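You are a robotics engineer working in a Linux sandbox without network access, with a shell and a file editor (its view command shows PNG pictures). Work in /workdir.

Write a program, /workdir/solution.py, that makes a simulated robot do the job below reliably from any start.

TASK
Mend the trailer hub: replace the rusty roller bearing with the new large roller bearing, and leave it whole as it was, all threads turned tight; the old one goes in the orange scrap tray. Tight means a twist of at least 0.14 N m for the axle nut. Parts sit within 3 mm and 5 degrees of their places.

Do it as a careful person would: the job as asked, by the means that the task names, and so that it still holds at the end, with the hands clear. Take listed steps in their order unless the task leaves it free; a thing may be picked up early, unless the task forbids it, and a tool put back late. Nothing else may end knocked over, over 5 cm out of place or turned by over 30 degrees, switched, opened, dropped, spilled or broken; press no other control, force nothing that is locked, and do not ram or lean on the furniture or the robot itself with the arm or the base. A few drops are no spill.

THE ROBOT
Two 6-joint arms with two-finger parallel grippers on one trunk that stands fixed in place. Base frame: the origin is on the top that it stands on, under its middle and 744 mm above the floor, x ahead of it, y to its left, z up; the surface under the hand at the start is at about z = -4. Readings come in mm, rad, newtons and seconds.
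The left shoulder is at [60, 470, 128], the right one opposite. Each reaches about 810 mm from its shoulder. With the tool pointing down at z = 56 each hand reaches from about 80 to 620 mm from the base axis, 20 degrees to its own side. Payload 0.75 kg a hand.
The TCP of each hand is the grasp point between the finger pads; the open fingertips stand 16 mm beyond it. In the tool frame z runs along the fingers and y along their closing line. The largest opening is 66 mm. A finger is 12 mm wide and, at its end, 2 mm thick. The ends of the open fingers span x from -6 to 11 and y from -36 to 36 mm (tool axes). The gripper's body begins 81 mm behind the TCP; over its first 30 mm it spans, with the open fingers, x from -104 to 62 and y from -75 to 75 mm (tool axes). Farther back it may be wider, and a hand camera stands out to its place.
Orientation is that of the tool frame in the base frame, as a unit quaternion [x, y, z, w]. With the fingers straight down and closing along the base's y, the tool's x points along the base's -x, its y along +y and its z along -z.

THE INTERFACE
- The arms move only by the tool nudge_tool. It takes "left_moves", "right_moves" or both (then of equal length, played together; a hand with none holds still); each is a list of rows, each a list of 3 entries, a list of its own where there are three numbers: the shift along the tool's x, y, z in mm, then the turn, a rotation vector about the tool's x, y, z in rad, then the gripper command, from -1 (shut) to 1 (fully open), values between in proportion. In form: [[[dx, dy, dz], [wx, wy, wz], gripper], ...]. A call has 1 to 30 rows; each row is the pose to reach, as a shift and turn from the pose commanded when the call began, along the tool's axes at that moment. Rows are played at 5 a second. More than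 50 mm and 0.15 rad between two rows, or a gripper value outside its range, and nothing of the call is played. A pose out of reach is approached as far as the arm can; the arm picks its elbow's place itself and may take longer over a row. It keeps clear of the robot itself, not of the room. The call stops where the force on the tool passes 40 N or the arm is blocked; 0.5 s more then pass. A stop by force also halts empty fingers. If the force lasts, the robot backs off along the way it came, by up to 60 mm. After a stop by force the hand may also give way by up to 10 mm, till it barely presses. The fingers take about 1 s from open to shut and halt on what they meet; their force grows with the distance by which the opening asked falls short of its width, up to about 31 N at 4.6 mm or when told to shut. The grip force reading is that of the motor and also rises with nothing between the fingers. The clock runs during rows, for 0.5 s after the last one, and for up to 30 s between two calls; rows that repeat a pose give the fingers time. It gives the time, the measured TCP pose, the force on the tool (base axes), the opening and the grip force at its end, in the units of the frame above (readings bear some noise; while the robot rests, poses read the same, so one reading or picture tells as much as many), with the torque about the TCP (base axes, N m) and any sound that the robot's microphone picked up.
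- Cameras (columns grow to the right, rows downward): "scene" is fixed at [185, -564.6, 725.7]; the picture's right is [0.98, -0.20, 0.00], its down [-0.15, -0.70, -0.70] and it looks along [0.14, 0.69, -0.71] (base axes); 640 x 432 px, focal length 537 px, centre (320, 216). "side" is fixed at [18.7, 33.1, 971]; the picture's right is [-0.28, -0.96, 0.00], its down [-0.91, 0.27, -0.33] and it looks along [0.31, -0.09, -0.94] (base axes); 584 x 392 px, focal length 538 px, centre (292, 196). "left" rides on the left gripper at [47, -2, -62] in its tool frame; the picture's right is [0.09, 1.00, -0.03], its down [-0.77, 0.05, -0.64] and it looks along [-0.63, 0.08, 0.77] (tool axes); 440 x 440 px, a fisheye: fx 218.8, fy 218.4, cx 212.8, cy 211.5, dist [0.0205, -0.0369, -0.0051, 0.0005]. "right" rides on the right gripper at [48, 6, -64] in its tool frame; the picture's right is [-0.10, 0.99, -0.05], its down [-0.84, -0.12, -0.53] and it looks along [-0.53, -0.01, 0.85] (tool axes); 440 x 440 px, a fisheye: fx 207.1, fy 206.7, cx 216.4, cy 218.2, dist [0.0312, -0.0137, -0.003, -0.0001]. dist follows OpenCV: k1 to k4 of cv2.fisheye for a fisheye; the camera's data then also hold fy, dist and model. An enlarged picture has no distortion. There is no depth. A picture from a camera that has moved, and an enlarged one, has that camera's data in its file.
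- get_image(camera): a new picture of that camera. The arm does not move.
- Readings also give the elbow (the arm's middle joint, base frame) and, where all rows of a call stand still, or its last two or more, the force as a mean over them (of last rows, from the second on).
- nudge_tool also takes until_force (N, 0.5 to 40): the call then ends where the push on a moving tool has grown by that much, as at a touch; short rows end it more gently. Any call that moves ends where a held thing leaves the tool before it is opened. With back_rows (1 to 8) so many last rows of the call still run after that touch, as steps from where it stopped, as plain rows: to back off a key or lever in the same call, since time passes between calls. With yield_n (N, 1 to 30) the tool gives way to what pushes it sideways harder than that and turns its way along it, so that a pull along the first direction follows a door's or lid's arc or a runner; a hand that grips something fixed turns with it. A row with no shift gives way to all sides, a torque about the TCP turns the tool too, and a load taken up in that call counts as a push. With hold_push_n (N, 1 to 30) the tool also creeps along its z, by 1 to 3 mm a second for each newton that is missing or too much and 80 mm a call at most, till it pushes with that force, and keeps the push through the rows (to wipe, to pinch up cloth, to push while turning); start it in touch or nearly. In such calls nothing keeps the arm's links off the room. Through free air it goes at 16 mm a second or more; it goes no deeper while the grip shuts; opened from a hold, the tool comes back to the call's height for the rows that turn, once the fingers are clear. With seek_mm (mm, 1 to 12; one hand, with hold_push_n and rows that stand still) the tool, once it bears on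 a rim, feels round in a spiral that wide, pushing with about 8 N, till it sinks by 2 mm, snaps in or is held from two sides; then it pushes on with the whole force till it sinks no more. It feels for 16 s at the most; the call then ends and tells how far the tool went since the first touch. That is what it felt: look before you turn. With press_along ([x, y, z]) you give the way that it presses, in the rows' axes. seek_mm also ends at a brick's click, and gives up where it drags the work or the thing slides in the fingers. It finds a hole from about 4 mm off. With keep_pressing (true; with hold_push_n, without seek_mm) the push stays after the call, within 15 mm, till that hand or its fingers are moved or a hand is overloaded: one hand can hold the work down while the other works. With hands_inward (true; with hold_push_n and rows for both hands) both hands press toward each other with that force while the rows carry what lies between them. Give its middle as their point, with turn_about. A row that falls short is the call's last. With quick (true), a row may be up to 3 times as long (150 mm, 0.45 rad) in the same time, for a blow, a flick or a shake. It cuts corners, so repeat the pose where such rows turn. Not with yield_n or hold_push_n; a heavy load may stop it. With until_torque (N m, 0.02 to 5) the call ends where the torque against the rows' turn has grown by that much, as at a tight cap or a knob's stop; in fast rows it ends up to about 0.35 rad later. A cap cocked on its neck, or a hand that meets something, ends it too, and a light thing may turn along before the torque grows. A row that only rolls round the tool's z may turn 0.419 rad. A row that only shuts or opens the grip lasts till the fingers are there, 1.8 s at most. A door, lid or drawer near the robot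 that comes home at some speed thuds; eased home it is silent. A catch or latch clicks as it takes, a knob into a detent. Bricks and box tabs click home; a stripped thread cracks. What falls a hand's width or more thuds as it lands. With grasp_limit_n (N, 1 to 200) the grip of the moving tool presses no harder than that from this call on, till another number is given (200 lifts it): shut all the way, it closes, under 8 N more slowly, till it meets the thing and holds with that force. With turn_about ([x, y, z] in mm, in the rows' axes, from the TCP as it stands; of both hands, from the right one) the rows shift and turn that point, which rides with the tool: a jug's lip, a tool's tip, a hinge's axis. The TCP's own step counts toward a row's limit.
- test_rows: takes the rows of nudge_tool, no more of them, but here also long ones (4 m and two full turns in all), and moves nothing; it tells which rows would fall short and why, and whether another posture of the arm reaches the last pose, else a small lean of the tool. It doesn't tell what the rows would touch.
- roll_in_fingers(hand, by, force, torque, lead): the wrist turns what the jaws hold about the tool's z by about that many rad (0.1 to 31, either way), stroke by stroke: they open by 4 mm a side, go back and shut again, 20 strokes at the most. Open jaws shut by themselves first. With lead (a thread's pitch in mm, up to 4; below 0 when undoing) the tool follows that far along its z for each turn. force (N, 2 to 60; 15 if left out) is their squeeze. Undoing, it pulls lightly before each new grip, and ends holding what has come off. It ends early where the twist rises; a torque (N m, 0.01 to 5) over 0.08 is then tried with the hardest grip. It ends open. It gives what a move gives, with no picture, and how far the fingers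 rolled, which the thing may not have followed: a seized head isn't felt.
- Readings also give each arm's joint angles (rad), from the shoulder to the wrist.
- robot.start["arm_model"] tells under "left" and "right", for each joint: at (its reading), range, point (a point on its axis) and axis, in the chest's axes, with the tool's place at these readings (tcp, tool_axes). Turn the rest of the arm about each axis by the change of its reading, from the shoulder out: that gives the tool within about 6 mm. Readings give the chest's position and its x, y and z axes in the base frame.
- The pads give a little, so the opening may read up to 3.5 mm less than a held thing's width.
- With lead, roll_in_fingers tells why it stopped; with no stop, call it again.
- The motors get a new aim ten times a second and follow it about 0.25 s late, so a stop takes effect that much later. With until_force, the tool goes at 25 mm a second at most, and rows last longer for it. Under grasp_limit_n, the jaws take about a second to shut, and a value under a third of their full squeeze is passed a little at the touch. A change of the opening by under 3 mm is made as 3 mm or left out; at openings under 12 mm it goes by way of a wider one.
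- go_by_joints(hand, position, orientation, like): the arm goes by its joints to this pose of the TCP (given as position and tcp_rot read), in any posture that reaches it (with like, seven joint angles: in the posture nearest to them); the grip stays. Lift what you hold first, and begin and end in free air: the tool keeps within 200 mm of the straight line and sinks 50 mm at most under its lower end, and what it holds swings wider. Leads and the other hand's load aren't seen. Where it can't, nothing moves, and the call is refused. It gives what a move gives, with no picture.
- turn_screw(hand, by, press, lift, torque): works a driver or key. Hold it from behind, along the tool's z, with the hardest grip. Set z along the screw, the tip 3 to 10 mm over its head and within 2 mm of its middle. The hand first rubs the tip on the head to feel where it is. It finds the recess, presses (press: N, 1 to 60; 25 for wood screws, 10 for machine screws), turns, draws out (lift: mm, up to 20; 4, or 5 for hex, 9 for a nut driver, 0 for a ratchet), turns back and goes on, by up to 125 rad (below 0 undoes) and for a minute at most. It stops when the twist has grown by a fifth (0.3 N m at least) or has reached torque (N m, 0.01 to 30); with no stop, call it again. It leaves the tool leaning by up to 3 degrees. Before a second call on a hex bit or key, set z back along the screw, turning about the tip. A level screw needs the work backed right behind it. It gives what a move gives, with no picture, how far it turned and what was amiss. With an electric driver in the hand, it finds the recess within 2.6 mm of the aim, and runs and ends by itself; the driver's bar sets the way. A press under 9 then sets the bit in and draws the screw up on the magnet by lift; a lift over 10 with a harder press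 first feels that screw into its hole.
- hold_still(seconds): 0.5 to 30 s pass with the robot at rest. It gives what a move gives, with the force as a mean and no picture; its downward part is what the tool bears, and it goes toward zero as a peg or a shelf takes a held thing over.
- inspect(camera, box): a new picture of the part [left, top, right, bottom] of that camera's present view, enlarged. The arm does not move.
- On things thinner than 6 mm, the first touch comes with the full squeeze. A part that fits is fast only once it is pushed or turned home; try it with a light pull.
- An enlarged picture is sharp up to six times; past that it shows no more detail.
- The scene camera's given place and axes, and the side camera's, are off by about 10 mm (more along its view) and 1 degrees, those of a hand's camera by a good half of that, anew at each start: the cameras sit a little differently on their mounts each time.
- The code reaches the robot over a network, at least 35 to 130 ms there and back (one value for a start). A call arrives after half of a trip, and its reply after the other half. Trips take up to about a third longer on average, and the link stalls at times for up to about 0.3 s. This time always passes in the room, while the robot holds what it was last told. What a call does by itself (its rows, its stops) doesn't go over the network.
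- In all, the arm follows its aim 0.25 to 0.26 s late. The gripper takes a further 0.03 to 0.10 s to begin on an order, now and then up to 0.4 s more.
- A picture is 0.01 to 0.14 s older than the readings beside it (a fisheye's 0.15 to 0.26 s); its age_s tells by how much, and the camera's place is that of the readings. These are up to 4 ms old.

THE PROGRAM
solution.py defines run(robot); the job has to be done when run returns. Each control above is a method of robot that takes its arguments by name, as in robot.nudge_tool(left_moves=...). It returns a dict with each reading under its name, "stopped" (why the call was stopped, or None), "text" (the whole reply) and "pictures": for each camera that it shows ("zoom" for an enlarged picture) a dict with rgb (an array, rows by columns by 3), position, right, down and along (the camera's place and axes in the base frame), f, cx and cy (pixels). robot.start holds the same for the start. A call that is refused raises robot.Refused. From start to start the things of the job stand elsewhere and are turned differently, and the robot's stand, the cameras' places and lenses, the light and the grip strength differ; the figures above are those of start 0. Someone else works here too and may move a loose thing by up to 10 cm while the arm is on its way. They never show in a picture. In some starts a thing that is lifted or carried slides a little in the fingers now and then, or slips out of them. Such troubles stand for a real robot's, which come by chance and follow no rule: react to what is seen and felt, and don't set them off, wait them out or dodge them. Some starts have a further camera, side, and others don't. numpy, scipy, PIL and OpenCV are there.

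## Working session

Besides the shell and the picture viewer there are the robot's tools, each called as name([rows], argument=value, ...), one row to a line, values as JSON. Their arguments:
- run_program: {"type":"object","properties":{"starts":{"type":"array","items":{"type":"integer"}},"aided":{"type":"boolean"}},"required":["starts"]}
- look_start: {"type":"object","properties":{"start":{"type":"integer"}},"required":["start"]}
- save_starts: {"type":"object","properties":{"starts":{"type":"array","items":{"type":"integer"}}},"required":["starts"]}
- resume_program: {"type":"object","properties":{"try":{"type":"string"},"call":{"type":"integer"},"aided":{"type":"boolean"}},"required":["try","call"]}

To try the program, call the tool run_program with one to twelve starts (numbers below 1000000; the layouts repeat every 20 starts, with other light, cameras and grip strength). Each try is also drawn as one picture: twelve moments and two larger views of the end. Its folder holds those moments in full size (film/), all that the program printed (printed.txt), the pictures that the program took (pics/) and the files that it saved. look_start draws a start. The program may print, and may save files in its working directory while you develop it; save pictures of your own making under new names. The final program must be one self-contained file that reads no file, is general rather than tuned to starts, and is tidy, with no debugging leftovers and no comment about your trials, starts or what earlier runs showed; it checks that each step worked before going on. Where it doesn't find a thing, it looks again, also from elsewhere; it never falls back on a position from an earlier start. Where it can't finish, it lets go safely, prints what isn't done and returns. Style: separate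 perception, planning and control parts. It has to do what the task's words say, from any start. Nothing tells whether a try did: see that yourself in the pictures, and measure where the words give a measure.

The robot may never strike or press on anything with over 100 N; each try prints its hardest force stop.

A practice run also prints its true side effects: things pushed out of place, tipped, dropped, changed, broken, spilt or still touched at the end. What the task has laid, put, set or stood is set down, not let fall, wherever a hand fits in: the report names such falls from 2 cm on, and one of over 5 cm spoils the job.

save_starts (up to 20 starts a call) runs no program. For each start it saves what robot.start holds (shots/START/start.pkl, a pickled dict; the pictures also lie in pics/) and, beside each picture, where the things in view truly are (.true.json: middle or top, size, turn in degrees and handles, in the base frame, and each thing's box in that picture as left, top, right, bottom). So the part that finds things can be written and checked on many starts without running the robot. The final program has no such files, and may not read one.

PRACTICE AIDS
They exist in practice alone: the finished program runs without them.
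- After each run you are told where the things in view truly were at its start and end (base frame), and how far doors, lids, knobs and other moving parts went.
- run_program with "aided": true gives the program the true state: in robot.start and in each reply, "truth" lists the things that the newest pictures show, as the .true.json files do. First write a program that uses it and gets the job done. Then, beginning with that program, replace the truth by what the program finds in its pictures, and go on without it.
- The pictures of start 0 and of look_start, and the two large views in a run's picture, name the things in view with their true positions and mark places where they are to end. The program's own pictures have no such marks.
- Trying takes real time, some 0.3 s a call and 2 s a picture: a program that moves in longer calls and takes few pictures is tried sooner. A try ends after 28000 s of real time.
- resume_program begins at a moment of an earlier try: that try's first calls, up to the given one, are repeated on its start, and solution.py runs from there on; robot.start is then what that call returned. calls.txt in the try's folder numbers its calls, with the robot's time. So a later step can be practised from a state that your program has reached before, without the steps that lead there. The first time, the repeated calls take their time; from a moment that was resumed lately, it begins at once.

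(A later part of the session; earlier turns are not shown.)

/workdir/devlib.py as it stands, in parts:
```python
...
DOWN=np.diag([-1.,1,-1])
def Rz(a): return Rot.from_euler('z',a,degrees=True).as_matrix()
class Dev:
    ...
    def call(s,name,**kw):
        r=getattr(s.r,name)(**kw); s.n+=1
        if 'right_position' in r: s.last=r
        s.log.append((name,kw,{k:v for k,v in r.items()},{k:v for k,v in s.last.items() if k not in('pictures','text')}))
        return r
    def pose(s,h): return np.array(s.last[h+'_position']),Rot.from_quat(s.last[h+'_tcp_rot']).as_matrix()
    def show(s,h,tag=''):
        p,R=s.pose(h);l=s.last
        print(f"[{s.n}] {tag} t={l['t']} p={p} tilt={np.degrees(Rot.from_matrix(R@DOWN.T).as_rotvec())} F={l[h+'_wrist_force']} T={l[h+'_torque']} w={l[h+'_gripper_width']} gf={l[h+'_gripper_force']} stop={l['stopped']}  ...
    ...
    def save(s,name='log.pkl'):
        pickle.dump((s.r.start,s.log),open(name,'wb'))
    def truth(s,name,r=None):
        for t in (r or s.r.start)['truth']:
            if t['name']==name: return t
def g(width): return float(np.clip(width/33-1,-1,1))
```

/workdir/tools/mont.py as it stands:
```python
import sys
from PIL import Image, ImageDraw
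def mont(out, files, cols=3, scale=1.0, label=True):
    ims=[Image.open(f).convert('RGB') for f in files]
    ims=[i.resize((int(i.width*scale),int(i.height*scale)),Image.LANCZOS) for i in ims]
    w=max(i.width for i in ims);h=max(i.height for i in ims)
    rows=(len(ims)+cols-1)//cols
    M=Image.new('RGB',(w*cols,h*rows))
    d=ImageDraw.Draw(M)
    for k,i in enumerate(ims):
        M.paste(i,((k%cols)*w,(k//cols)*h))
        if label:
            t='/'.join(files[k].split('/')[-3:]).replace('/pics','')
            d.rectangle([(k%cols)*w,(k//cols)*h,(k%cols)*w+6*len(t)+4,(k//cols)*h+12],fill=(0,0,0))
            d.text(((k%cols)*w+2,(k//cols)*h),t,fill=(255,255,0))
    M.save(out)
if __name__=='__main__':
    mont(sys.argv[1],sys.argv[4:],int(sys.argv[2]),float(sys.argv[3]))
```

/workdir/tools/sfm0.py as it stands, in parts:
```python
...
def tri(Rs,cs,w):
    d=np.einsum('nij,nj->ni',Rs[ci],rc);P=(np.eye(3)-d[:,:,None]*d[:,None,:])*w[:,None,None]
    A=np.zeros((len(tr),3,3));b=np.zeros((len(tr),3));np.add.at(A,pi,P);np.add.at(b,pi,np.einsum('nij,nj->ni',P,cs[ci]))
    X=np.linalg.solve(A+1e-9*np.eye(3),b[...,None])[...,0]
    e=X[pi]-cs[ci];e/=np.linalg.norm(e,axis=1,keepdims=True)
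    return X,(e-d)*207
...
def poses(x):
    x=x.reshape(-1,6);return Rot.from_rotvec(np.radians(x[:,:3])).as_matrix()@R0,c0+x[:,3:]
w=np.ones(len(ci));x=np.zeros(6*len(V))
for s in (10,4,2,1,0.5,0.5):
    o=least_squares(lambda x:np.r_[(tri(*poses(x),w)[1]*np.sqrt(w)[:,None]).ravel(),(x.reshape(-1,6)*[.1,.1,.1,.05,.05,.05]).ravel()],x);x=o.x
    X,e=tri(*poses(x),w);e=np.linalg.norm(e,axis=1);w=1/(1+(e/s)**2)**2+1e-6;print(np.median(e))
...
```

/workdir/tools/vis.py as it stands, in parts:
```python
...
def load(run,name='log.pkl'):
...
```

```bash
cd /workdir && cat /tmp/bash_jobs.1000/a61744017c83/stdout; top -bn1 | head -12; kill -- -$(cat /tmp/bash_jobs.1000/a61744017c83/pid); sed -i 's/\.ravel()\],x);x=o.x/.ravel()],x,max_nfev=8,method="trf",diff_step=None,x_scale=1.0);x=o.x/' tools/sfm0.py; export OMP_NUM_THREADS=1 OPENBLAS_NUM_THREADS=1; time timeout 300 python3 -u tools/sfm0.py
```

```text
top - 17:04:34 up 24 min,  0 users,  load average: 2.97, 2.52, 1.37
Tasks: 82 total, 2 running, 80 sleep, 0 d-sleep, 0 stopped, 0 zombie
%Cpu(s):100.0 us,  0.0 sy,  0.0 ni,  0.0 id,  0.0 wa,  0.0 hi,  0.0 si,  0.0 st 
MiB Mem :   3984.7 total,   3395.8 free,    658.0 used,    109.5 buff/cache     
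MiB Swap:      0.0 total,      0.0 free,      0.0 used.   3326.8 avail Mem 

  PID USER      PR  NI    VIRT    RES    SHR S  %CPU  %MEM     TIME+ COMMAND
 1138 agent     20   0  948300 478784  59544 R 198.5  11.7  19:09.87 python3.13
    1 root      10 -10   65160  12936   9968 S   0.0   0.3   0:03.02 process_a+
    2 root      20   0       0      0      0 S   0.0   0.0   0:00.00 kthreadd
    3 root      20   0       0      0      0 S   0.0   0.0   0:00.00 pool_work+
    4 root       0 -20       0      0      0 I   0.0   0.0   0:00.00 kworker/R+
478 tracks [281 267 321 196 156  60 272 203 314 134  83  86 103 102 308]
3.3876605575982444
0.25281537434507806
0.165240958731578
0.15795175982860982
0.15080509000603032
0.13653341354890602
[330.3 -27.1 242.9] [1.02 0.8  0.   0.25 0.   2.08 1.02] [ 0.6  -0.49 -1.44  2.16  1.8  -0.39]
[328.7 -28.5 248. ] [1.02 0.8  0.   0.24 0.   2.09 1.03] [ 0.66 -0.44 -1.47  2.67  1.99  0.39]
[349.4  -5.6 177.8] [1.01 0.81 0.   0.46 0.   1.86 1.01] [ 0.56 -0.65 -1.21 -0.61 -0.43  0.44]
[348.7  -8.  179.3] [1.01 0.82 0.   0.45 0.   1.88 0.31] [ 0.61 -0.47 -1.75 -0.15  4.56 -4.25]
[347.6  -6.6 180.6] [1.01 0.81 0.   0.45 0.   1.88 1.72] [ 0.39 -0.82 -1.06 -2.91 -3.02  0.32]
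[347.7  -7.2 181.6] [ 1.01  0.82  0.    0.45  0.    1.88 -0.39] [ 0.49  0.11 -1.4  -2.48  7.65 -2.57]
[288.1  -6.9 180.2] [ 1.11  0.6   0.    0.85 -0.01  1.7   1.12] [ 0.74 -0.59 -0.99  0.31 -0.33  0.66]
[347.1 -86.9 179.9] [0.92 0.43 0.   1.13 0.01 1.58 0.92] [ 0.4  -0.56 -0.94  2.05  1.46 -0.22]
[348.   -1.1 194.9] [1.02 0.9  0.   0.23 0.   1.98 1.02] [ 0.72 -0.59 -1.34  1.03  1.13  0.12]
[ 246.6 -157.7  178.8] [ 1.03  0.03  0.    1.7  -0.    1.41  1.03] [ 0.64 -0.71 -0.64  4.36 -0.83  1.92]
[ 248.1 -157.1   79.6] [1.03 0.13 0.   1.92 0.   1.09 1.03] [ 1.26 -1.05  0.52  2.35 -6.97  3.71]
[197.7  -6.9  78.7] [1.28 0.5  0.   1.35 0.   1.3  1.28] [ 0.98 -0.56 -0.85 -1.19 -2.04  0.9 ]
[225.   92.4  80.1] [1.29 1.1  0.   0.23 0.   1.81 1.29] [ 1.05 -0.66 -1.02 -4.17 -3.44  0.24]
[224.3  92.   84.8] [1.29 1.1  0.   0.21 0.   1.82 1.29] [ 0.97 -0.83 -1.45 -3.79 -0.55 -0.92]
[345.5  -8.  181.5] [1.02 0.9  0.   0.29 0.   1.99 1.01] [ 0.58 -0.73 -1.26 -0.11  0.22 -1.58]
real	0m10.135s
user	0m10.983s
sys	0m0.220s
```

```bash
cd /workdir && cat >> devlib.py <<'EOF'
class Dev2(Dev):
    """tracks the commanded pose"""
    def __init__(s,robot):
        Dev.__init__(s,robot); s.cmd={h:s.pose(h) for h in('left','right')}; s.hist=[]
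    def joints(s,h,p,R=DOWN):
        r=s.call('go_by_joints',hand=h,position=list(map(float,p)),orientation=Rot.from_matrix(R).as_quat().tolist(),like=s.last[h+'_joint angles'])
        s.cmd[h]=(np.array(p,float),R); s.hist.append((h,s.cmd[h],{k:v for k,v in s.last.items() if k not in('pictures','text')})); return r
    def go(s,h,p,R=None,grip=None,step=25,hold=0,**kw):
        p0,R0=s.cmd[h];p=np.array(p,float);R=R0 if R is None else R
        if grip is not None: s.grip[h]=grip
        d=R0.T@(p-p0);w=Rot.from_matrix(R0.T@R).as_rotvec()
        n=min(30-hold,max(1,int(np.ceil(np.linalg.norm(d)/step)),int(np.ceil(np.linalg.norm(w)/0.12))))
        rows=[[(d*k/n).tolist(),(w*k/n).tolist(),s.grip[h]] for k in range(1,n+1)]
        rows+=rows[-1:]*hold
        r=s.call('nudge_tool',**{h+'_moves':rows},**kw)
        s.cmd[h]=(p,R) if not r['stopped'] else s.pose(h)
        s.hist.append((h,s.cmd[h],{k:v for k,v in s.last.items() if k not in('pictures','text')})); return r
    def by(s,h,d,**kw): return s.go(h,s.cmd[h][0]+d,**kw)
def Rx(a): return Rot.from_euler('x',a,degrees=True).as_matrix()
def Ry(a): return Rot.from_euler('y',a,degrees=True).as_matrix()
def project(p,X):
    v=(np.array(X)-p['position'])@np.c_[p['right'],p['down'],p['along']]
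    if 'dist' not in p: return v[:2]/v[2]*p['f']+[p['cx'],p['cy']]
    r=np.hypot(*v[:2]);t=np.arctan2(r,v[2]);k=p['dist']
    return v[:2]/r*t*(1+k[0]*t**2+k[1]*t**4+k[2]*t**6)*p['f']+[p['cx'],p['cy']]
def zoom_at(D,cam,X,half,pic=None):
    p=pic or D.call('get_image',camera=cam)['pictures'][cam]
    u,v=project(p,X);H,W=p['rgb'].shape[:2]
    return D.call('inspect',camera=cam,box=[int(max(0,u-half)),int(max(0,v-half)),int(min(W,u+half)),int(min(H,v+half))])
EOF
cat > exp.py <<'EOF'
def run(robot):
    D=Dev2(robot);h='right'
    D.joints('left',[250,200,283]);D.show('left')
    r=D.joints(h,[170,-10,230]);D.show(h);print(r['text'])
    r=D.call('test_rows',right_moves=[[[0,0,-30],[0,0,0],1],[[0,0,-200],[0,0,0],1],[[0,400,0],[0,0,0],1]]);print(r)
    D.go(h,[170,-10,140]);D.show(h)
    rad=np.array([110,460,0.]);rad/=np.linalg.norm(rad);tan=np.cross([0,0,1],rad);up=np.array([0,0,1.])
    for ax,st in ((tan,0.7),(rad,0.7),(up,2)):
        for sg in (1,-1):
            for i in range(8): D.by(h,ax*sg*st)
    for step in (1,3,10,30):
        for sg in (1,-1):
            D.by(h,up*30*sg,step=step);D.by(h,up*0,hold=5)
    # dithers
    for amp in (3,6,10):
      for sg in (1,-1):
        D.by(h,(up*20+tan*10)*sg)
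        R0=D.cmd[h][1]
        rows=[[(R0.T@((up+0.4*tan+0.3*rad)*amp*(1-k/10)*(-1)**k)).tolist(),[0,0,0],1] for k in range(11)]
        D.call('nudge_tool',right_moves=rows);D.by(h,up*0)
    # finger views from the left hand
    D.go(h,[170,-10,150])
    for yaw in (0,-45,-90,90):
        D.go(h,[170,-10,150],Rz(yaw)@DOWN,grip=g(30))
        if yaw==0:
            D.joints('left',[170,250,200],Rz(-90)@DOWN)
            D.go('left',[170,150,150],Rx(-35)@Rz(-90)@DOWN);D.show('left')
            D.go('left',[170,110,120],Rx(-50)@Rz(-90)@DOWN);D.show('left')
        zoom_at(D,'left',D.pose(h)[0]+[0,0,10],45)
    D.save();pickle.dump(D.hist,open('hist.pkl','wb'))
EOF
cat devlib.py exp.py > solution.py
```

```text
(no output)
```

run_program(starts=[3], aided=true)

```text
start 3: the program ran to its end; ended at 128 s after 102 calls; force stops 0; side effects: none; picture: runs/004_start3/film.png
truly, at the start (base frame, mm): large roller bearing middle [226.0, -174.0, 7.0], turned -15.0 degrees; trailer hub middle [332.0, -76.0, 71.0], turned -94.0 degrees; dust cap middle [332.0, -76.0, 118.0], turned -94.0 degrees; scrap top [312.0, 167.0, 3.0], turned -109.0 degrees; orange scrap tray middle [312.0, 167.0, 13.0], turned -109.0 degrees; trailer hub leaflet middle [511.0, -171.0, 124.0], turned -88.0 degrees; orange blade fuse middle [295.0, -464.0, 24.0], turned -90.0 degrees; green blade fuse middle [250.0, -464.0, 24.0], turned -90.0 degrees; blue blade fuse middle [339.0, -465.0, 24.0], turned -90.0 degrees; orange blade fuse middle [206.0, -464.0, 24.0], turned -90.0 degrees; fuse stand middle [272.0, -496.0, 9.0], turned -90.0 degrees; red blade fuse middle [294.0, -527.0, 24.0], turned -90.0 degrees; yellow blade fuse middle [250.0, -527.0, 24.0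], turned -90.0 degrees; yellow blade fuse middle [339.0, -527.0, 24.0], turned -90.0 degrees; green blade fuse middle [205.0, -527.0, 24.0], turned -90.0 degrees
truly, at the end (base frame, mm): large roller bearing middle [226.0, -174.0, 7.0], turned -15.0 degrees; trailer hub middle [332.0, -76.0, 71.0], turned -94.0 degrees; dust cap middle [332.0, -76.0, 118.0], turned -94.0 degrees; orange scrap tray middle [312.0, 167.0, 13.0], turned -109.0 degrees; trailer hub leaflet middle [511.0, -171.0, 124.0], turned -88.0 degrees
16, 0.11, 0.05] w=66.0 gf=0.1 stop=None pics=[]
[2]  t=2.9 p=[170.9 -14.2 223.7] tilt=[-1.49  0.46  0.  ] F=[-1.4, -8.3, -4.0] T=[-0.14, -0.02, 0.01] w=66.0 gf=0.0 stop=None pics=[]
t: 2.9
left_position: [251.8, 196.7, 273.0]
left_tcp_rot: [0.001, 1.0, 0.014, -0.009]
left_wrist_force: [2.9, -3.7, 3.2]
left_torque: [0.13, 0.04, 0.02]
left_gripper_width: 66.0
left_gripper_force: 0.1
left_joint angles: [0.96, -0.054, 0.0, 1.485, 0.0, 1.744, 0.956]
left_elbow: [85.1, 435.1, 431.0]
right_position: [170.9, -14.2, 223.7]
right_tcp_rot: [0.0, 1.0, -0.013, -0.004]
right_wrist_force: [-1.4, -8.3, -4.0]
right_torque: [-0.14, -0.02, 0.01]
right_gripper_width: 66.0
right_gripper_force: 0.0
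right_joint angles: [1.333, 0.428, 0.0, 0.988, 0.0, 1.756, 1.332]
right_elbow: [102.1, -297.1, 375.8]
chest position: [-0.1, -0.1, 128.0]
chest axes: [[1.0, 0.0, 0.0], [0.0, 1.0, 0.0], [0.0, 0.0, 1.0]]
{'stopped': None, 'text': 'right hand would fall short: row 2, 3 (row 2: joint 5 at its end (1 is at the shoulder); short by 123.0 mm and 0.0 rad; no clear posture reaches the last pose from here)', 'right hand would fall short': 'row 2, 3 (row 2: joint 5 at its end (1 is at the shoulder); short by 123.0 mm and 0.0 rad; no clear posture reaches the last pose from here)', 'truth': [{'name': 'large roller bearing', 'centre': [226.0, -174.0, 7.0], 'size': [45.0, 45.0, 17.0], 'yaw': -15.0, 'tilt': 0, 'foot_top_z': [-1.0, 16.0]}, {'name': 'trailer hub', 'centre': [332.0, -76.0, 71.0], 'size': [109.0, 109.0, 55.0], 'yaw': -94.0, 'tilt': 0, 'foot_top_z': [43.0, 99.0]}, {'name': 'dust cap', 'centre': [332.0, -76.0, 118.0], 'size': [51.0, 51.0, 35.0], 'yaw': -94.0, 'tilt': 0, 'foot_top_z': [101.0, 135.0]}, {'name': 'scrap', 'top': [312.0, 167.0, 3.0], 'size': [108.0, 93.0], 'yaw': -109.0}, {'name': 'orange scrap tray', 'centre': [312.0, 167.0, 13.0], 'size': [113.0, 99.0, 28.0], 'yaw': -109.0, 'tilt': 0, 'foot_top_z': [-1.0, 27.0]}, {'name': 'trailer hub leaflet', 'centre': [511.0, -171.0, 124.0], 'size': [396.0, 182.0, 250.0], 'yaw': -88.0, 'tilt': 0, 'foot_top_z': [-1.0, 249.0]}], 'pictures': {}}
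[4]  t=4.5 p=[170.5 -11.3 136. ] tilt=[-0.92  0.23  0.  ] F=[1.5, 3.2, 1.6] T=[-0.11, 0.01, 0.0] w=66.0 gf=0.1 stop=None pics=[]
[90]  t=115.7 p=[170.4 151.5 150.8] tilt=[-27.09 -27.09 -87.34] F=[-0.5, 0.8, 2.7] T=[0.12, 0.05, -0.05] w=66.0 gf=0.0 stop=None pics=[]
[91]  t=117.1 p=[170.2 110.1 119.9] tilt=[-39.19 -38.8  -83.74] F=[0.1, 0.1, 2.1] T=[-0.01, 0.08, -0.15] w=66.0 gf=0.1 stop=None pics=[]
```

```bash
cd /workdir && cat > tools/kin.py <<'EOF'
import numpy as np
from scipy.spatial.transform import Rotation as Rot
def chain(h):
    s=-1 if h=='left' else 1;y=-470*s
    P=np.array([[60,y,80],[60,y,128],[119.55,y,428],[119.55,y,628],[119.55,y,728],[119.55,y,832.8]]);A=np.array([[0,0,s],[0,1,0],[0,1,0],[0,0,s],[0,1,0],[0,0,s]],float)
    return P,A,np.array([119.55,y,927.8])
def fk(h,q,full=False):
    P,A,t=chain(h);R=np.eye(3);o=np.zeros(3);Ps=[];As=[]
    for j in range(6):
        pj=R@P[j]+o;aj=R@A[j];Ps.append(pj);As.append(aj)
        Rj=Rot.from_rotvec(aj*q[j]).as_matrix();R=Rj@R;o=Rj@(o-pj)+pj
    p=R@t+o
    if full:
        Ps=np.array(Ps);As=np.array(As);return p,R,np.r_[np.cross(As,p-Ps).T,As.T],Ps,As
    return p,R
def ik(h,p,R,q):
    q=np.array(q,float)
    for i in range(20):
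        p0,R0,J,_,_=fk(h,q,True);q+=np.linalg.solve(J,np.r_[p-p0,Rot.from_matrix(R@R0.T).as_rotvec()])
    return q
def q6(q): return np.delete(np.array(q,float),2)
EOF
cat > tools/act.py <<'EOF'
import sys;sys.path.insert(0,'tools')
from vis import *;from kin import *
H=pickle.load(open(sys.argv[1]+'/hist.pkl','rb'))
E=[];T=[]
for h,(p,R),l in H[2:82]:
    q=q6(l[h+'_joint angles']);qc=ik(h,p,R,q);J=fk(h,q,True)[2].copy();J[:3]/=1000
    tau=-J.T@np.r_[l[h+'_wrist_force'],l[h+'_torque']]
    E.append(qc-q);T.append(tau)
    rad=np.array([110,460,0.]);rad/=np.linalg.norm(rad);B=np.array([np.cross([0,0,1],rad),rad,[0,0,1]])
    print(B@(p-[170,-10,140]),'err',np.round(B@(l[h+'_position']-p),1),'mrad',np.round((qc-q)*1000).astype(int),'tau',np.round(tau[[0,1,2,4]],2))
E=np.array(E);T=np.array(T)
for j in range(6): print(j,np.polyfit(E[:,j],T[:,j],1),np.corrcoef(E[:,j],T[:,j])[0,1])
EOF
export OMP_NUM_THREADS=1; python3 tools/act.py runs/004_start3;python3 tools/mont.py view/a.png 4 1 runs/004_start3/pics/*zoom.png
```

```text
[0. 0. 0.] err [-0.8 -1.1 -4. ] mrad [ 3 -9  0  0 -8  3] tau [0.33 0.62 1.2  0.58]
[0.7 0.  0. ] err [-1.2 -1.3 -5. ] mrad [ 3 -9 -3  0 -4  5] tau [0.07 0.72 0.8  0.16]
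[1.4 0.  0. ] err [-1.5 -1.3 -5. ] mrad [ 4 -9 -3  0 -4  4] tau [ 0.65  1.03  0.7  -0.06]
[2.1 0.  0. ] err [-1.8 -1.3 -4.9] mrad [ 4 -9 -3  0 -4  6] tau [-0.01  0.49  0.09 -0.2 ]
[2.8 0.  0. ] err [-1.4 -1.4 -5. ] mrad [ 3 -9 -3  0 -4  3] tau [ 0.46  0.05 -0.66 -0.54]
[3.5 0.  0. ] err [-1.1 -1.3 -4.9] mrad [ 3 -9 -3  0 -4  3] tau [ 0.06  0.38 -0.12 -0.36]
[4.2 0.  0. ] err [-0.9 -1.3 -5. ] mrad [ 1 -9 -3  0 -4  3] tau [-0.1  -0.29 -0.91 -0.6 ]
[4.9 0.  0. ] err [-1.6 -1.3 -5. ] mrad [ 2 -9 -3  0 -4  4] tau [ 0.3   0.22 -0.7  -0.68]
[5.6 0.  0. ] err [-1.4 -1.4 -5. ] mrad [ 2 -9 -3  0 -4  4] tau [-0.02  0.09 -0.55 -0.47]
[4.9 0.  0. ] err [-0.7 -1.4 -5. ] mrad [ 0 -9 -3  0 -4  2] tau [-0.31 -0.21 -1.13 -0.81]
[4.2 0.  0. ] err [ 0.1 -1.4 -5. ] mrad [-1 -9 -3  0 -4 -1] tau [-0.06  0.06 -1.17 -0.96]
[3.5 0.  0. ] err [ 0.3 -1.4 -5. ] mrad [-1 -9 -3  0 -4 -3] tau [ 0.34  0.21 -0.34 -0.37]
[2.8 0.  0. ] err [ 0.8 -1.5 -5.1] mrad [-2 -9 -3  0 -4 -2] tau [ 0.06  0.47 -0.05 -0.25]
[2.1 0.  0. ] err [ 0.9 -1.4 -5.1] mrad [-1 -9 -3  0 -4 -3] tau [-0.52 -0.21 -0.47 -0.26]
[1.4 0.  0. ] err [ 0.6 -1.4 -5.2] mrad [-1 -9 -3  0 -4 -1] tau [-0.1  -0.43 -1.47 -0.93]
[0.7 0.  0. ] err [ 1.  -1.4 -5.2] mrad [-1 -9 -3  0 -4 -2] tau [ 0.11  0.04 -0.33 -0.3 ]
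[0. 0. 0.] err [ 1.1 -1.5 -5.3] mrad [-3 -9 -3  0 -4 -3] tau [-0.27  0.14 -0.16 -0.21]
[0.  0.7 0. ] err [ 0.8 -2.2 -5.3] mrad [-3 -6 -7  0 -2 -3] tau [-0.35  0.16 -0.3  -0.32]
[0.  1.4 0. ] err [ 0.7 -2.8 -6. ] mrad [ -1  -6 -11   0  -3  -3] tau [-0.09 -1.07 -2.55 -1.41]
[0.  2.1 0. ] err [ 0.3 -3.1 -6.5] mrad [ -1  -6 -13   0  -1  -1] tau [-0.08 -0.57 -2.09 -1.34]
[0.  2.8 0. ] err [ 0.3 -2.5 -6.6] mrad [ -1  -8 -10   0   1  -1] tau [-0.16 -0.9  -2.64 -1.59]
[0.  3.5 0. ] err [ 0.2 -2.  -6.2] mrad [-1 -8 -6  0 -1 -1] tau [-0.6  -0.7  -2.29 -1.37]
[0.  4.2 0. ] err [ 0.2 -2.7 -6.2] mrad [ -1  -5 -11   0   1  -1] tau [-0.2  -1.13 -2.86 -1.66]
[0.  4.9 0. ] err [ 0.2 -1.9 -6.1] mrad [-1 -7 -9  0 -2 -1] tau [-0.14 -0.73 -2.25 -1.38]
[0.  5.6 0. ] err [ 0.1 -2.  -5.6] mrad [-1 -7 -6  0 -2 -1] tau [-0.25 -0.89 -2.59 -1.57]
[0.  4.9 0. ] err [ 0.1 -1.3 -5.6] mrad [ -1 -10  -2   0  -4  -1] tau [-0.44 -0.08 -0.96 -0.72]
[0.  4.2 0. ] err [ 0.1 -0.6 -5.6] mrad [ -1 -12   2   0  -5  -1] tau [ 0.36 -0.08 -1.07 -0.81]
[0.  3.5 0. ] err [ 0.1  0.1 -5.6] mrad [ -1 -15   5   0  -7  -1] tau [0.11 0.31 0.4  0.12]
[0.  2.8 0. ] err [ 0.1  0.5 -5.9] mrad [ -1 -18   9   0  -8  -1] tau [-0.06  0.88  1.18  0.41]
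[0.  2.1 0. ] err [ 0.1 -0.4 -8.9] mrad [ -1 -20   2   0  -4  -1] tau [0.41 1.29 1.83 0.72]
[0.  1.4 0. ] err [ 0.1  0.3 -9. ] mrad [ -1 -23   6   0  -6  -1] tau [-0.01  0.62  1.44  0.74]
[0.  0.7 0. ] err [ 0.1  0.6 -9.4] mrad [ -1 -25   9   0  -7  -1] tau [0.16 1.12 1.76 0.76]
[0. 0. 0.] err [  0.    0.6 -10.6] mrad [ -1 -28   9   0  -8  -1] tau [-0.16  0.52  1.55  0.9 ]
[0. 0. 2.] err [  0.1   0.5 -12.8] mrad [ -1 -29   2   0  -1  -1] tau [-0.19  0.2   1.27  0.91]
[0. 0. 4.] err [  0.1   0.3 -14.8] mrad [ -1 -30  -3   0   4  -1] tau [-0.22  0.14  0.61  0.56]
[0. 0. 6.] err [  0.   -0.8 -16.9] mrad [ -1 -31  -9   0   4  -1] tau [0.12 0.05 0.43 0.46]
[0. 0. 8.] err [  0.1  -2.2 -18.7] mrad [ -1 -31 -14   0   3  -1] tau [ 0.19 -0.88 -1.07 -0.28]
[ 0.  0. 10.] err [ -0.   -2.7 -20.3] mrad [ -1 -32 -18   0   4  -1] tau [-0.14 -1.47 -1.43 -0.28]
[ 0.  0. 12.] err [  0.   -2.  -19.6] mrad [ -1 -33 -14   0   4  -1] tau [-0.21 -1.32 -1.57 -0.48]
[ 0.  0. 14.] err [  0.1  -2.5 -20.9] mrad [ -1 -34 -17   0   3  -1] tau [-0.7  -1.43 -1.58 -0.44]
[ 0.  0. 16.] err [  0.2  -1.6 -20.1] mrad [ -1 -34 -14   0   2  -1] tau [ 0.05 -0.8  -1.17 -0.43]
[ 0.  0. 14.] err [  0.2  -1.7 -17.7] mrad [ -1 -34  -6   0  -6  -1] tau [ 0.02 -0.47 -0.43 -0.17]
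[ 0.  0. 12.] err [  0.1  -0.9 -15.6] mrad [ -1 -33   0   0  -8  -1] tau [-0.48  0.21  0.93  0.56]
[ 0.  0. 10.] err [  0.1  -0.2 -13.7] mrad [ -1 -32   5   0 -12  -1] tau [-0.41 -0.12  0.24  0.12]
[0. 0. 8.] err [  0.1  -0.  -13.2] mrad [ -1 -31   6   0  -9  -1] tau [-0.41  0.9   2.27  1.31]
[0. 0. 6.] err [  0.    0.2 -12.9] mrad [ -1 -31   5   0  -8  -1] tau [0.01 0.15 1.54 1.08]
[0. 0. 4.] err [  0.1   0.6 -11.7] mrad [ -1 -30   8   0  -9  -1] tau [-0.11  0.91  2.05  1.07]
[0. 0. 2.] err [  0.2   0.1 -12.2] mrad [ -1 -29   4   0  -6  -1] tau [-0.15  0.4   1.88  1.21]
[0. 0. 0.] err [  0.2   0.1 -11.5] mrad [ -1 -28   6   0  -8  -1] tau [-0.2   0.78  1.68  0.86]
[ 0.  0. 30.] err [  0.2  -1.9 -22.4] mrad [ -1 -37 -16   0   0  -1] tau [ 0.14 -1.24 -1.07 -0.13]
[ 0.  0. 30.] err [  0.2  -1.9 -22.3] mrad [ -1 -37 -16   0   0  -1] tau [-0.33 -1.44 -1.24 -0.15]
[0. 0. 0.] err [  0.2  -0.7 -12.4] mrad [ -1 -28   2   0  -8  -1] tau [-0.27  0.2   1.28  0.81]
[0. 0. 0.] err [  0.2  -0.7 -12.5] mrad [ -1 -28   2   0  -8  -1] tau [-0.15  0.72  1.75  0.93]
[ 0.  0. 30.] err [  0.3  -1.2 -21. ] mrad [ -1 -37 -11   0   0  -1] tau [-0.15 -1.66 -1.5  -0.28]
[ 0.  0. 30.] err [  0.3  -1.2 -20.9] mrad [ -1 -37 -11   0  -2  -1] tau [-0.03 -1.26 -1.18 -0.21]
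[0. 0. 0.] err [ -0.1  -0.7 -12.3] mrad [ -1 -28   2   0  -8  -1] tau [-0.    0.58  1.84  1.11]
[0. 0. 0.] err [ -0.1  -0.7 -12.4] mrad [ -1 -28   2   0  -8  -1] tau [0.04 0.54 1.68 0.97]
[ 0.  0. 30.] err [  0.1  -1.7 -22.1] mrad [ -1 -37 -14   0   0  -1] tau [ 0.05 -1.39 -1.04  0.  ]
[ 0.  0. 30.] err [  0.1  -1.6 -21.7] mrad [ -1 -37 -14   0   0  -1] tau [-0.28 -1.44 -1.14 -0.06]
[0. 0. 0.] err [  0.1  -0.5 -11.4] mrad [  1 -28   6   0  -9  -1] tau [-0.03  0.98  1.86  0.9 ]
[0. 0. 0.] err [  0.1  -0.5 -11.7] mrad [  1 -28   4   0  -8  -1] tau [-0.05  0.56  1.76  1.04]
[ 0.  0. 30.] err [  0.1  -1.4 -22.3] mrad [ -1 -37 -16   0   4  -1] tau [-0.13 -1.41 -1.33 -0.29]
[ 0.  0. 30.] err [  0.1  -1.2 -21.4] mrad [ -1 -37 -12   0   0  -1] tau [ 0.18 -1.47 -1.4  -0.27]
[0. 0. 0.] err [-0.3 -0.3 -9.7] mrad [  1 -28  11   0 -16  -1] tau [0.21 0.54 1.88 1.15]
[0. 0. 0.] err [ -0.1  -0.5 -10.8] mrad [  1 -28   7   0 -13  -1] tau [-0.05  0.69  1.9   1.08]
[10. -0. 20.] err [ -1.4  -2.3 -20.7] mrad [  3 -35 -15   0   1   3] tau [ 0.34 -1.55 -1.44 -0.26]
[10. -0. 20.] err [ -0.5  -0.4 -16.6] mrad [  1 -35  -1   0  -6   1] tau [-0.38  0.23  0.98  0.6 ]
[0. 0. 0.] err [  0.8   0.1 -10.7] mrad [ -1 -28   7   0  -9  -3] tau [0.1  0.54 1.52 0.85]
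[0. 0. 0.] err [  0.3  -0.9 -13.3] mrad [ -1 -28  -1   0  -4  -1] tau [0.3  0.03 0.71 0.51]
[10. -0. 20.] err [ -1.7  -1.5 -20.2] mrad [  3 -35 -14   0   3   3] tau [ 0.01 -0.95 -1.24 -0.42]
[10. -0. 20.] err [ -0.1  -0.2 -16.7] mrad [ -1 -35  -1   0  -4  -1] tau [-0.06 -0.1   1.48  1.25]
[0. 0. 0.] err [  1.6  -0.2 -10.9] mrad [ -3 -28   7   0 -11  -4] tau [-0.06  0.6   1.79  1.05]
[0. 0. 0.] err [  0.3  -1.6 -14.3] mrad [ -1 -28  -5   0  -4  -1] tau [-0.05 -0.2  -0.05 -0.01]
[10. -0. 20.] err [ -1.8  -2.6 -22.2] mrad [  4 -35 -21   0   7   4] tau [ 0.17 -1.4  -1.29 -0.23]
[10. -0. 20.] err [  0.8  -0.6 -17.7] mrad [ -1 -35  -5   0  -2  -3] tau [0.25 0.08 1.2  0.89]
[0. 0. 0.] err [  1.3  -0.6 -12.3] mrad [ -3 -28   2   0  -6  -4] tau [0.25 0.92 1.76 0.88]
[0. 0. 0.] err [  0.4  -1.3 -13.4] mrad [ -1 -28  -1   0  -6  -1] tau [-0.1  -0.16 -0.12 -0.03]
[ 0.  0. 10.] err [  0.7  -2.  -18.8] mrad [ -1 -32 -13   0   2  -1] tau [ 0.07 -1.6  -1.67 -0.44]
[ 0.  0. 10.] err [  0.7  -2.  -18.6] mrad [ -1 -32 -13   0   2  -1] tau [-0.1  -0.91 -0.84 -0.19]
[ 60.47 252.87  60.  ] err [-1.3 -0.6 -5.1] mrad [  0 -27   5   2  -8  -7] tau [0.24 0.11 1.39 0.57]
0 [60.97 -0.02] 0.3918544798191891
1 [18.73  0.29] 0.2629451678571062
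2 [148.17   0.48] 0.8108571863224876
3 [78.91 -0.  ] 0.16228750109735546
4 [-95.89  -0.29] -0.5506503500549373
5 [ 4.67 -0.  ] 0.4306075711720341
```

View /workdir/view/a.png

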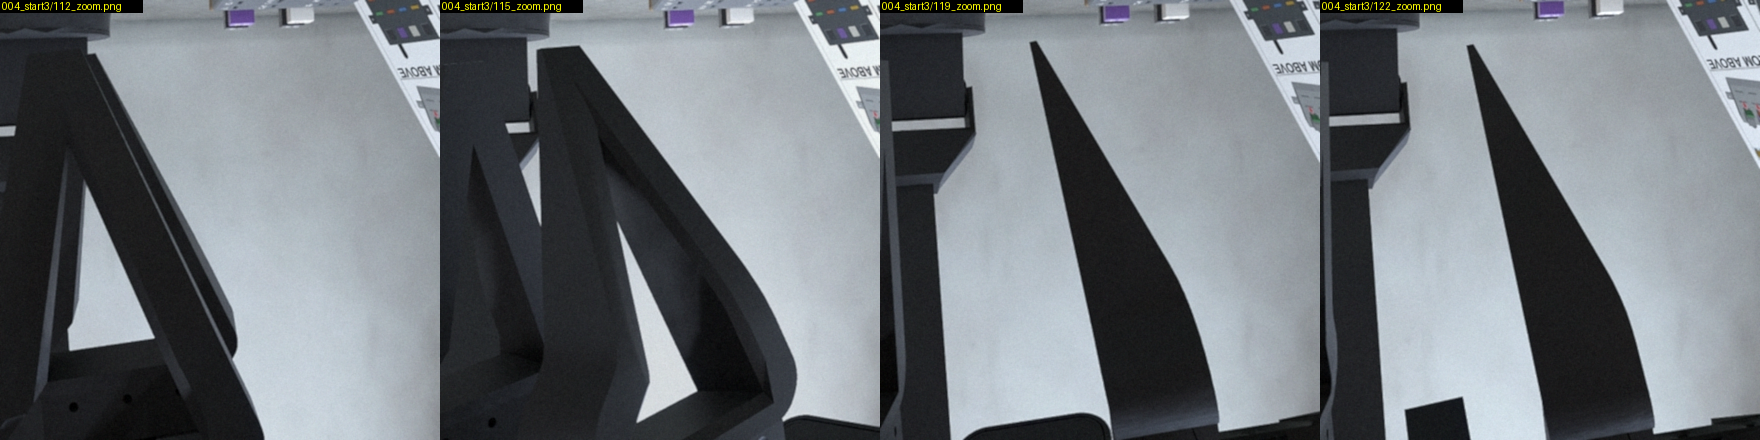

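```bash
cd /workdir && python3 - <<'EOF'
s=open('tools/sfm0.py').read()
s=s[:s.index('w=np.ones(len(ci))')]+'''
from kin import *
def gn(f,x,n=8):
    for i in range(n):
        r=f(x);J=np.array([(f(x+1e-4*e)-r)/1e-4 for e in np.eye(len(x))]).T
        d=-np.linalg.solve(J.T@J,J.T@r)
        for a in (1,.3,.1,.01):
            if (f(x+a*d)**2).sum()<r@r: x=x+a*d;break
    return x,np.linalg.inv(J.T@J)
w=np.ones(len(ci));x=np.zeros(6*len(V))
for s in (10,4,2,1,0.5,0.5,0.5):
    x,C=gn(lambda x:np.r_[(tri(*poses(x),w)[1]*np.sqrt(w)[:,None]).ravel(),(x.reshape(-1,6)*[.1,.1,.1,.03,.03,.03]).ravel()],x,3)
    X,e=tri(*poses(x),w);e=np.linalg.norm(e,axis=1);w=1/(1+(e/s)**2)**2+1e-6
print(np.median(e),(w*e*e).sum())
Rs,cs=poses(x)
pickle.dump((Rs,cs,X),open('view/sfm0.pkl','wb'))
h='right'
K=[fk(h,q6(v.q),True) for v in V]
def model(x):
    R=[];c=[]
    for v,(p,Rt,J,P,A) in zip(V,K):
        dq=np.radians(x[:6]).copy()
        lever=np.array([np.cross(A[j],(P[4]+0.3*(p-P[4]))-P[j])[2] for j in range(6)])/300
        dq[1]-=np.radians(x[12])*lever[1];dq[2]-=np.radians(x[13])*lever[2]
        d=J@dq;E=Rot.from_rotvec(d[3:]).as_matrix()
        R.append(E@v.Rt@Rot.from_rotvec(np.radians(x[9:12])).as_matrix()@v.Rt.T@v.R);c.append(v.pt+d[:3]+E@(v.c-v.pt+v.Rt@x[6:9]))
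    return np.array(R),np.array(c)
for sg in (.001,2):
  pr=0.15/np.r_[[3]*6,[5]*3,[.5]*3,sg,sg]
  y,C=gn(lambda x:np.r_[(tri(*model(x),w)[1]*np.sqrt(w)[:,None]).ravel(),x*pr],np.zeros(14))
  X2,e=tri(*model(y),w);e=np.linalg.norm(e,axis=1);print(np.median(e),(w*e*e).sum(),y,np.sqrt(np.diag(C))*.15)
Rm,cm=model(y)
# align free solution to the model
def al(z):
    G=Rot.from_rotvec(z[:3]).as_matrix()
    return np.c_[np.degrees(Rot.from_matrix(G@Rs@Rm.transpose(0,2,1)).as_rotvec())*3,(1+z[6])*(cs-cs.mean(0))@G.T+cs.mean(0)+z[3:6]-cm].ravel()
z,_=gn(al,np.zeros(7));print(z);print(np.c_[[v.pt for v in V],al(z).reshape(-1,6)/[3,3,3,1,1,1]])
m=(abs(X2[:,2])<25)&(X2[:,0]<450)&(abs(X2[:,1])<300);print(m.sum());A=np.c_[X2[m,:2]-[348,-7],np.ones(m.sum())]
print(least_squares(lambda a:A@a-X2[m,2],np.zeros(3),loss='cauchy').x*[57.3,57.3,1])
'''
open('tools/sfm1.py','w').write(s)
EOF
export OMP_NUM_THREADS=1 OPENBLAS_NUM_THREADS=1; time timeout 300 python3 -u tools/sfm1.py
```

```text
478 tracks [281 267 321 196 156  60 272 203 314 134  83  86 103 102 308]
0.12981606300394358 62.113330851088975
0.5034177168497262 679.8110597275563 [  4.4   -2.39   0.16  -0.65  -1.35  21.32  -4.2  -20.7   18.35  -1.07  -0.43 -19.73  -0.     0.  ] [0.15 0.05 0.02 0.01 0.02 0.39 0.11 0.31 0.43 0.01 0.01 0.39 0.   0.  ]
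0.4748638122815324 593.4733538442499 [  8.3   -1.08  -2.37  -0.39  -0.64  24.8   -4.85 -23.52  17.33  -1.12  -0.47 -23.06  -0.17   1.59] [0.11 0.06 0.05 0.01 0.03 0.38 0.12 0.3  0.42 0.01 0.01 0.38 0.01 0.03]
[  0.05  -0.04   0.12 -61.63  26.73  -2.54   0.  ]
[[ 330.3   -27.1   242.9    -0.1     0.43   -0.28    1.05    1.3     1.13]
 [ 328.7   -28.5   248.     -0.09    0.49   -0.3     1.28    1.51    1.88]
 [ 349.4    -5.6   177.8     0.05    0.27   -0.13   -0.47   -0.77    2.1 ]
 [ 348.7    -8.    179.3    -0.03   -0.38   -0.7    -2.1     2.01   -2.93]
 [ 347.6    -6.6   180.6     0.47    0.58    0.05    0.66   -2.67    2.11]
 [ 347.7    -7.2   181.6     0.24   -0.62   -0.34   -4.84    1.4    -1.93]
 [ 288.1    -6.9   180.2     0.07    0.09    0.02    0.01   -0.35    0.68]
 [ 347.1   -86.9   179.9     0.15    0.35    0.04    0.67    0.73    0.62]
 [ 348.     -1.1   194.9     0.08    0.36   -0.19    0.66    0.54    1.87]
 [ 246.6  -157.7   178.8     0.18    0.01    0.22    1.52   -0.67   -0.95]
 [ 248.1  -157.1    79.6     0.31   -0.2     0.31   -0.27   -0.45    0.18]
 [ 197.7    -6.9    78.7    -0.11    0.04    0.23    1.39   -2.46   -0.85]
 [ 225.     92.4    80.1    -0.01   -0.42   -0.04   -0.03   -0.36   -2.39]
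 [ 224.3    92.     84.8     0.     -0.27   -0.02    0.03   -0.58   -1.49]
 [ 345.5    -8.    181.5     0.07    0.22   -0.18    0.45    0.83   -0.02]]
25
[1.85 2.55 8.03]
real	0m9.083s
user	0m9.827s
sys	0m0.384s
```

```bash
cd /workdir && cat > exp.py <<'EOF'
def run(robot):
    D=Dev2(robot)
    c=np.array(D.truth('dust cap')['centre'])
    h,o,sg=('left','right',1) if c[1]>0 else ('right','left',-1)
    D.joints(o,[200,-330*sg,283])
    D.joints(h,[c[0]-40,c[1]+sg*40,230])
    rng=np.random.default_rng(1);cm=[]
    def snap():
        D.call('get_image',camera=h);cm.append(D.cmd[h])
    rad=np.array([c[0]-60,c[1]-470*sg,0.]);rad/=np.linalg.norm(rad);tan=np.cross([0,0,1],rad);up=np.array([0,0,1.])
    p0=np.array([c[0]-10,c[1]+sg*10,215])
    for d in (up*20,-up*20,rad*20,-rad*20,tan*20,-tan*20):
        D.go(h,p0+d);D.go(h,p0,hold=3);snap()
    for yaw in (-60,-30,0,30,60,0):
        D.go(h,p0,Rz(yaw)@DOWN,hold=3);snap()
    for R in (Rx(15),Rx(0),Rx(-15),Rx(0),Ry(-15),Ry(0)):
        D.go(h,p0,R@DOWN,hold=3);snap()
    for i in range(14):
        p=[rng.uniform(190,c[0]-20),c[1]+sg*rng.uniform(10,200),rng.uniform(195,240)]
        D.go(h,p,Rx(rng.uniform(-15,15))@Ry(rng.uniform(-15,15))@Rz(rng.uniform(-40,40))@DOWN,hold=3);snap()
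    D.go(h,[200,c[1]+sg*160,220],DOWN)
    for i in range(8):
        p=[rng.uniform(180,300),c[1]+sg*rng.uniform(140,220),rng.uniform(90,150)]
        D.go(h,p,Rz(rng.uniform(-40,40))@DOWN,hold=3);snap()
    D.save();pickle.dump(cm,open('cm.pkl','wb'))
EOF
cat devlib.py exp.py > solution.py
```

```text
(no output)
```

run_program(starts=[3,1,7], aided=true)

```text
start 3: the program ran to its end; ended at 100 s after 89 calls; force stops 0; side effects: none; picture: runs/005_start3/film.png
truly, at the start (base frame, mm): large roller bearing middle [226.0, -174.0, 7.0], turned -15.0 degrees; trailer hub middle [332.0, -76.0, 71.0], turned -94.0 degrees; dust cap middle [332.0, -76.0, 118.0], turned -94.0 degrees; scrap top [312.0, 167.0, 3.0], turned -109.0 degrees; orange scrap tray middle [312.0, 167.0, 13.0], turned -109.0 degrees; trailer hub leaflet middle [511.0, -171.0, 124.0], turned -88.0 degrees; orange blade fuse middle [295.0, -464.0, 24.0], turned -90.0 degrees; green blade fuse middle [250.0, -464.0, 24.0], turned -90.0 degrees; blue blade fuse middle [339.0, -465.0, 24.0], turned -90.0 degrees; orange blade fuse middle [206.0, -464.0, 24.0], turned -90.0 degrees; fuse stand middle [272.0, -496.0, 9.0], turned -90.0 degrees; red blade fuse middle [294.0, -527.0, 24.0], turned -90.0 degrees; yellow blade fuse middle [250.0, -527.0, 24.0], turned -90.0 degrees; yellow blade fuse middle [339.0, -527.0, 24.0], turned -90.0 degrees; green blade fuse middle [205.0, -527.0, 24.0], turned -90.0 degrees
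truly, at the end (base frame, mm): large roller bearing middle [226.0, -174.0, 7.0], turned -15.0 degrees; trailer hub middle [332.0, -76.0, 71.0], turned -94.0 degrees; dust cap middle [332.0, -76.0, 118.0], turned -94.0 degrees; scrap top [312.0, 167.0, 3.0], turned -109.0 degrees; orange blade fuse middle [206.0, -464.0, 24.0], turned -90.0 degrees; green blade fuse middle [250.0, -464.0, 24.0], turned -90.0 degrees; orange blade fuse middle [295.0, -464.0, 24.0], turned -90.0 degrees; blue blade fuse middle [339.0, -465.0, 24.0], turned -90.0 degrees; fuse stand middle [272.0, -496.0, 9.0], turned -90.0 degrees; green blade fuse middle [205.0, -527.0, 24.0], turned -90.0 degrees; yellow blade fuse middle [250.0, -527.0, 24.0], turned -90.0 degrees; red blade fuse middle [294.0, -527.0, 24.0], turned -90.0 degrees; yellow blade fuse middle [339.0, -527.0, 24.0], turned -90.0 degrees; trailer hub leaflet middle [511.0, -171.0, 124.0], turned -88.0 degrees; orange scrap tray middle [312.0, 167.0, 13.0], turned -109.0 degrees

start 1: the program ran to its end; ended at 94 s after 89 calls; force stops 0; side effects: none; picture: runs/005_start1/film.png
truly, at the start (base frame, mm): large roller bearing middle [334.0, -152.0, 4.0], turned 0.0 degrees; trailer hub middle [372.0, 106.0, 66.0], turned -97.0 degrees; dust cap middle [372.0, 106.0, 111.0], turned -97.0 degrees; scrap top [409.0, 323.0, 0.0], turned -84.0 degrees; orange scrap tray middle [409.0, 323.0, 10.0], turned -84.0 degrees; orange blade fuse middle [199.0, -275.0, 21.0], turned -110.0 degrees; green blade fuse middle [241.0, -290.0, 21.0], turned -110.0 degrees; orange blade fuse middle [283.0, -305.0, 21.0], turned -110.0 degrees; blue blade fuse middle [325.0, -320.0, 21.0], turned -110.0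 degrees; trailer hub leaflet middle [591.0, 67.0, 125.0], turned -96.0 degrees; fuse stand middle [251.0, -327.0, 6.0], turned -110.0 degrees; green blade fuse middle [178.0, -334.0, 21.0], turned -110.0 degrees; yellow blade fuse middle [220.0, -349.0, 21.0], turned -110.0 degrees; red blade fuse middle [262.0, -364.0, 21.0], turned -110.0 degrees; yellow blade fuse middle [304.0, -379.0, 21.0], turned -110.0 degrees
truly, at the end (base frame, mm): large roller bearing middle [334.0, -152.0, 4.0], turned 0.0 degrees; trailer hub middle [372.0, 106.0, 66.0], turned -97.0 degrees; dust cap middle [372.0, 106.0, 111.0], turned -97.0 degrees; scrap top [409.0, 323.0, 0.0], turned -84.0 degrees; orange scrap tray middle [409.0, 323.0, 10.0], turned -84.0 degrees; green blade fuse middle [178.0, -334.0, 21.0], turned -110.0 degrees; yellow blade fuse middle [220.0, -349.0, 21.0], turned -110.0 degrees; orange blade fuse middle [199.0, -275.0, 21.0], turned -110.0 degrees; green blade fuse middle [241.0, -290.0, 21.0], turned -110.0 degrees; red blade fuse middle [262.0, -364.0, 21.0], turned -110.0 degrees; orange blade fuse middle [283.0, -305.0, 21.0], turned -110.0 degrees; yellow blade fuse middle [304.0, -379.0, 21.0], turned -110.0 degrees; fuse stand middle [251.0, -327.0, 6.0], turned -110.0 degrees; blue blade fuse middle [325.0, -320.0, 21.0], turned -110.0 degrees; trailer hub leaflet middle [591.0, 67.0, 125.0], turned -96.0 degrees; fuse block leaflet middle [499.0, -601.0, 125.0], turned -106.0 degrees

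start 7: the program ran to its end; ended at 96 s after 89 calls; force stops 0; side effects: none; picture: runs/005_start7/film.png
truly, at the start (base frame, mm): large roller bearing middle [245.0, -210.0, 5.0], turned 31.0 degrees; trailer hub middle [329.0, -68.0, 66.0], turned -88.0 degrees; dust cap middle [329.0, -68.0, 111.0], turned -88.0 degrees; scrap top [300.0, 138.0, 1.0], turned -68.0 degrees; orange scrap tray middle [300.0, 138.0, 12.0], turned -68.0 degrees; trailer hub leaflet middle [530.0, -129.0, 127.0], turned -89.0 degrees; blue blade fuse middle [350.0, -506.0, 21.0], turned -84.0 degrees; orange blade fuse middle [308.0, -510.0, 21.0], turned -84.0 degrees; green blade fuse middle [266.0, -515.0, 21.0], turned -84.0 degrees; orange blade fuse middle [224.0, -520.0, 21.0], turned -84.0 degrees; fuse stand middle [290.0, -542.0, 7.0], turned -84.0 degrees
truly, at the end (base frame, mm): large roller bearing middle [245.0, -210.0, 5.0], turned 31.0 degrees; trailer hub middle [329.0, -68.0, 66.0], turned -88.0 degrees; dust cap middle [329.0, -68.0, 111.0], turned -88.0 degrees; scrap top [300.0, 138.0, 1.0], turned -68.0 degrees; orange blade fuse middle [224.0, -520.0, 21.0], turned -84.0 degrees; green blade fuse middle [266.0, -515.0, 21.0], turned -84.0 degrees; orange blade fuse middle [308.0, -510.0, 21.0], turned -84.0 degrees; blue blade fuse middle [350.0, -506.0, 21.0], turned -84.0 degrees; fuse stand middle [290.0, -542.0, 7.0], turned -84.0 degrees; green blade fuse middle [230.0, -579.0, 21.0], turned -84.0 degrees; yellow blade fuse middle [273.0, -574.0, 21.0], turned -84.0 degrees; red blade fuse middle [315.0, -570.0, 21.0], turned -84.0 degrees; yellow blade fuse middle [357.0, -565.0, 21.0], turned -84.0 degrees;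 trailer hub leaflet middle [530.0, -129.0, 127.0], turned -89.0 degrees; orange scrap tray middle [300.0, 138.0, 12.0], turned -68.0 degrees
```

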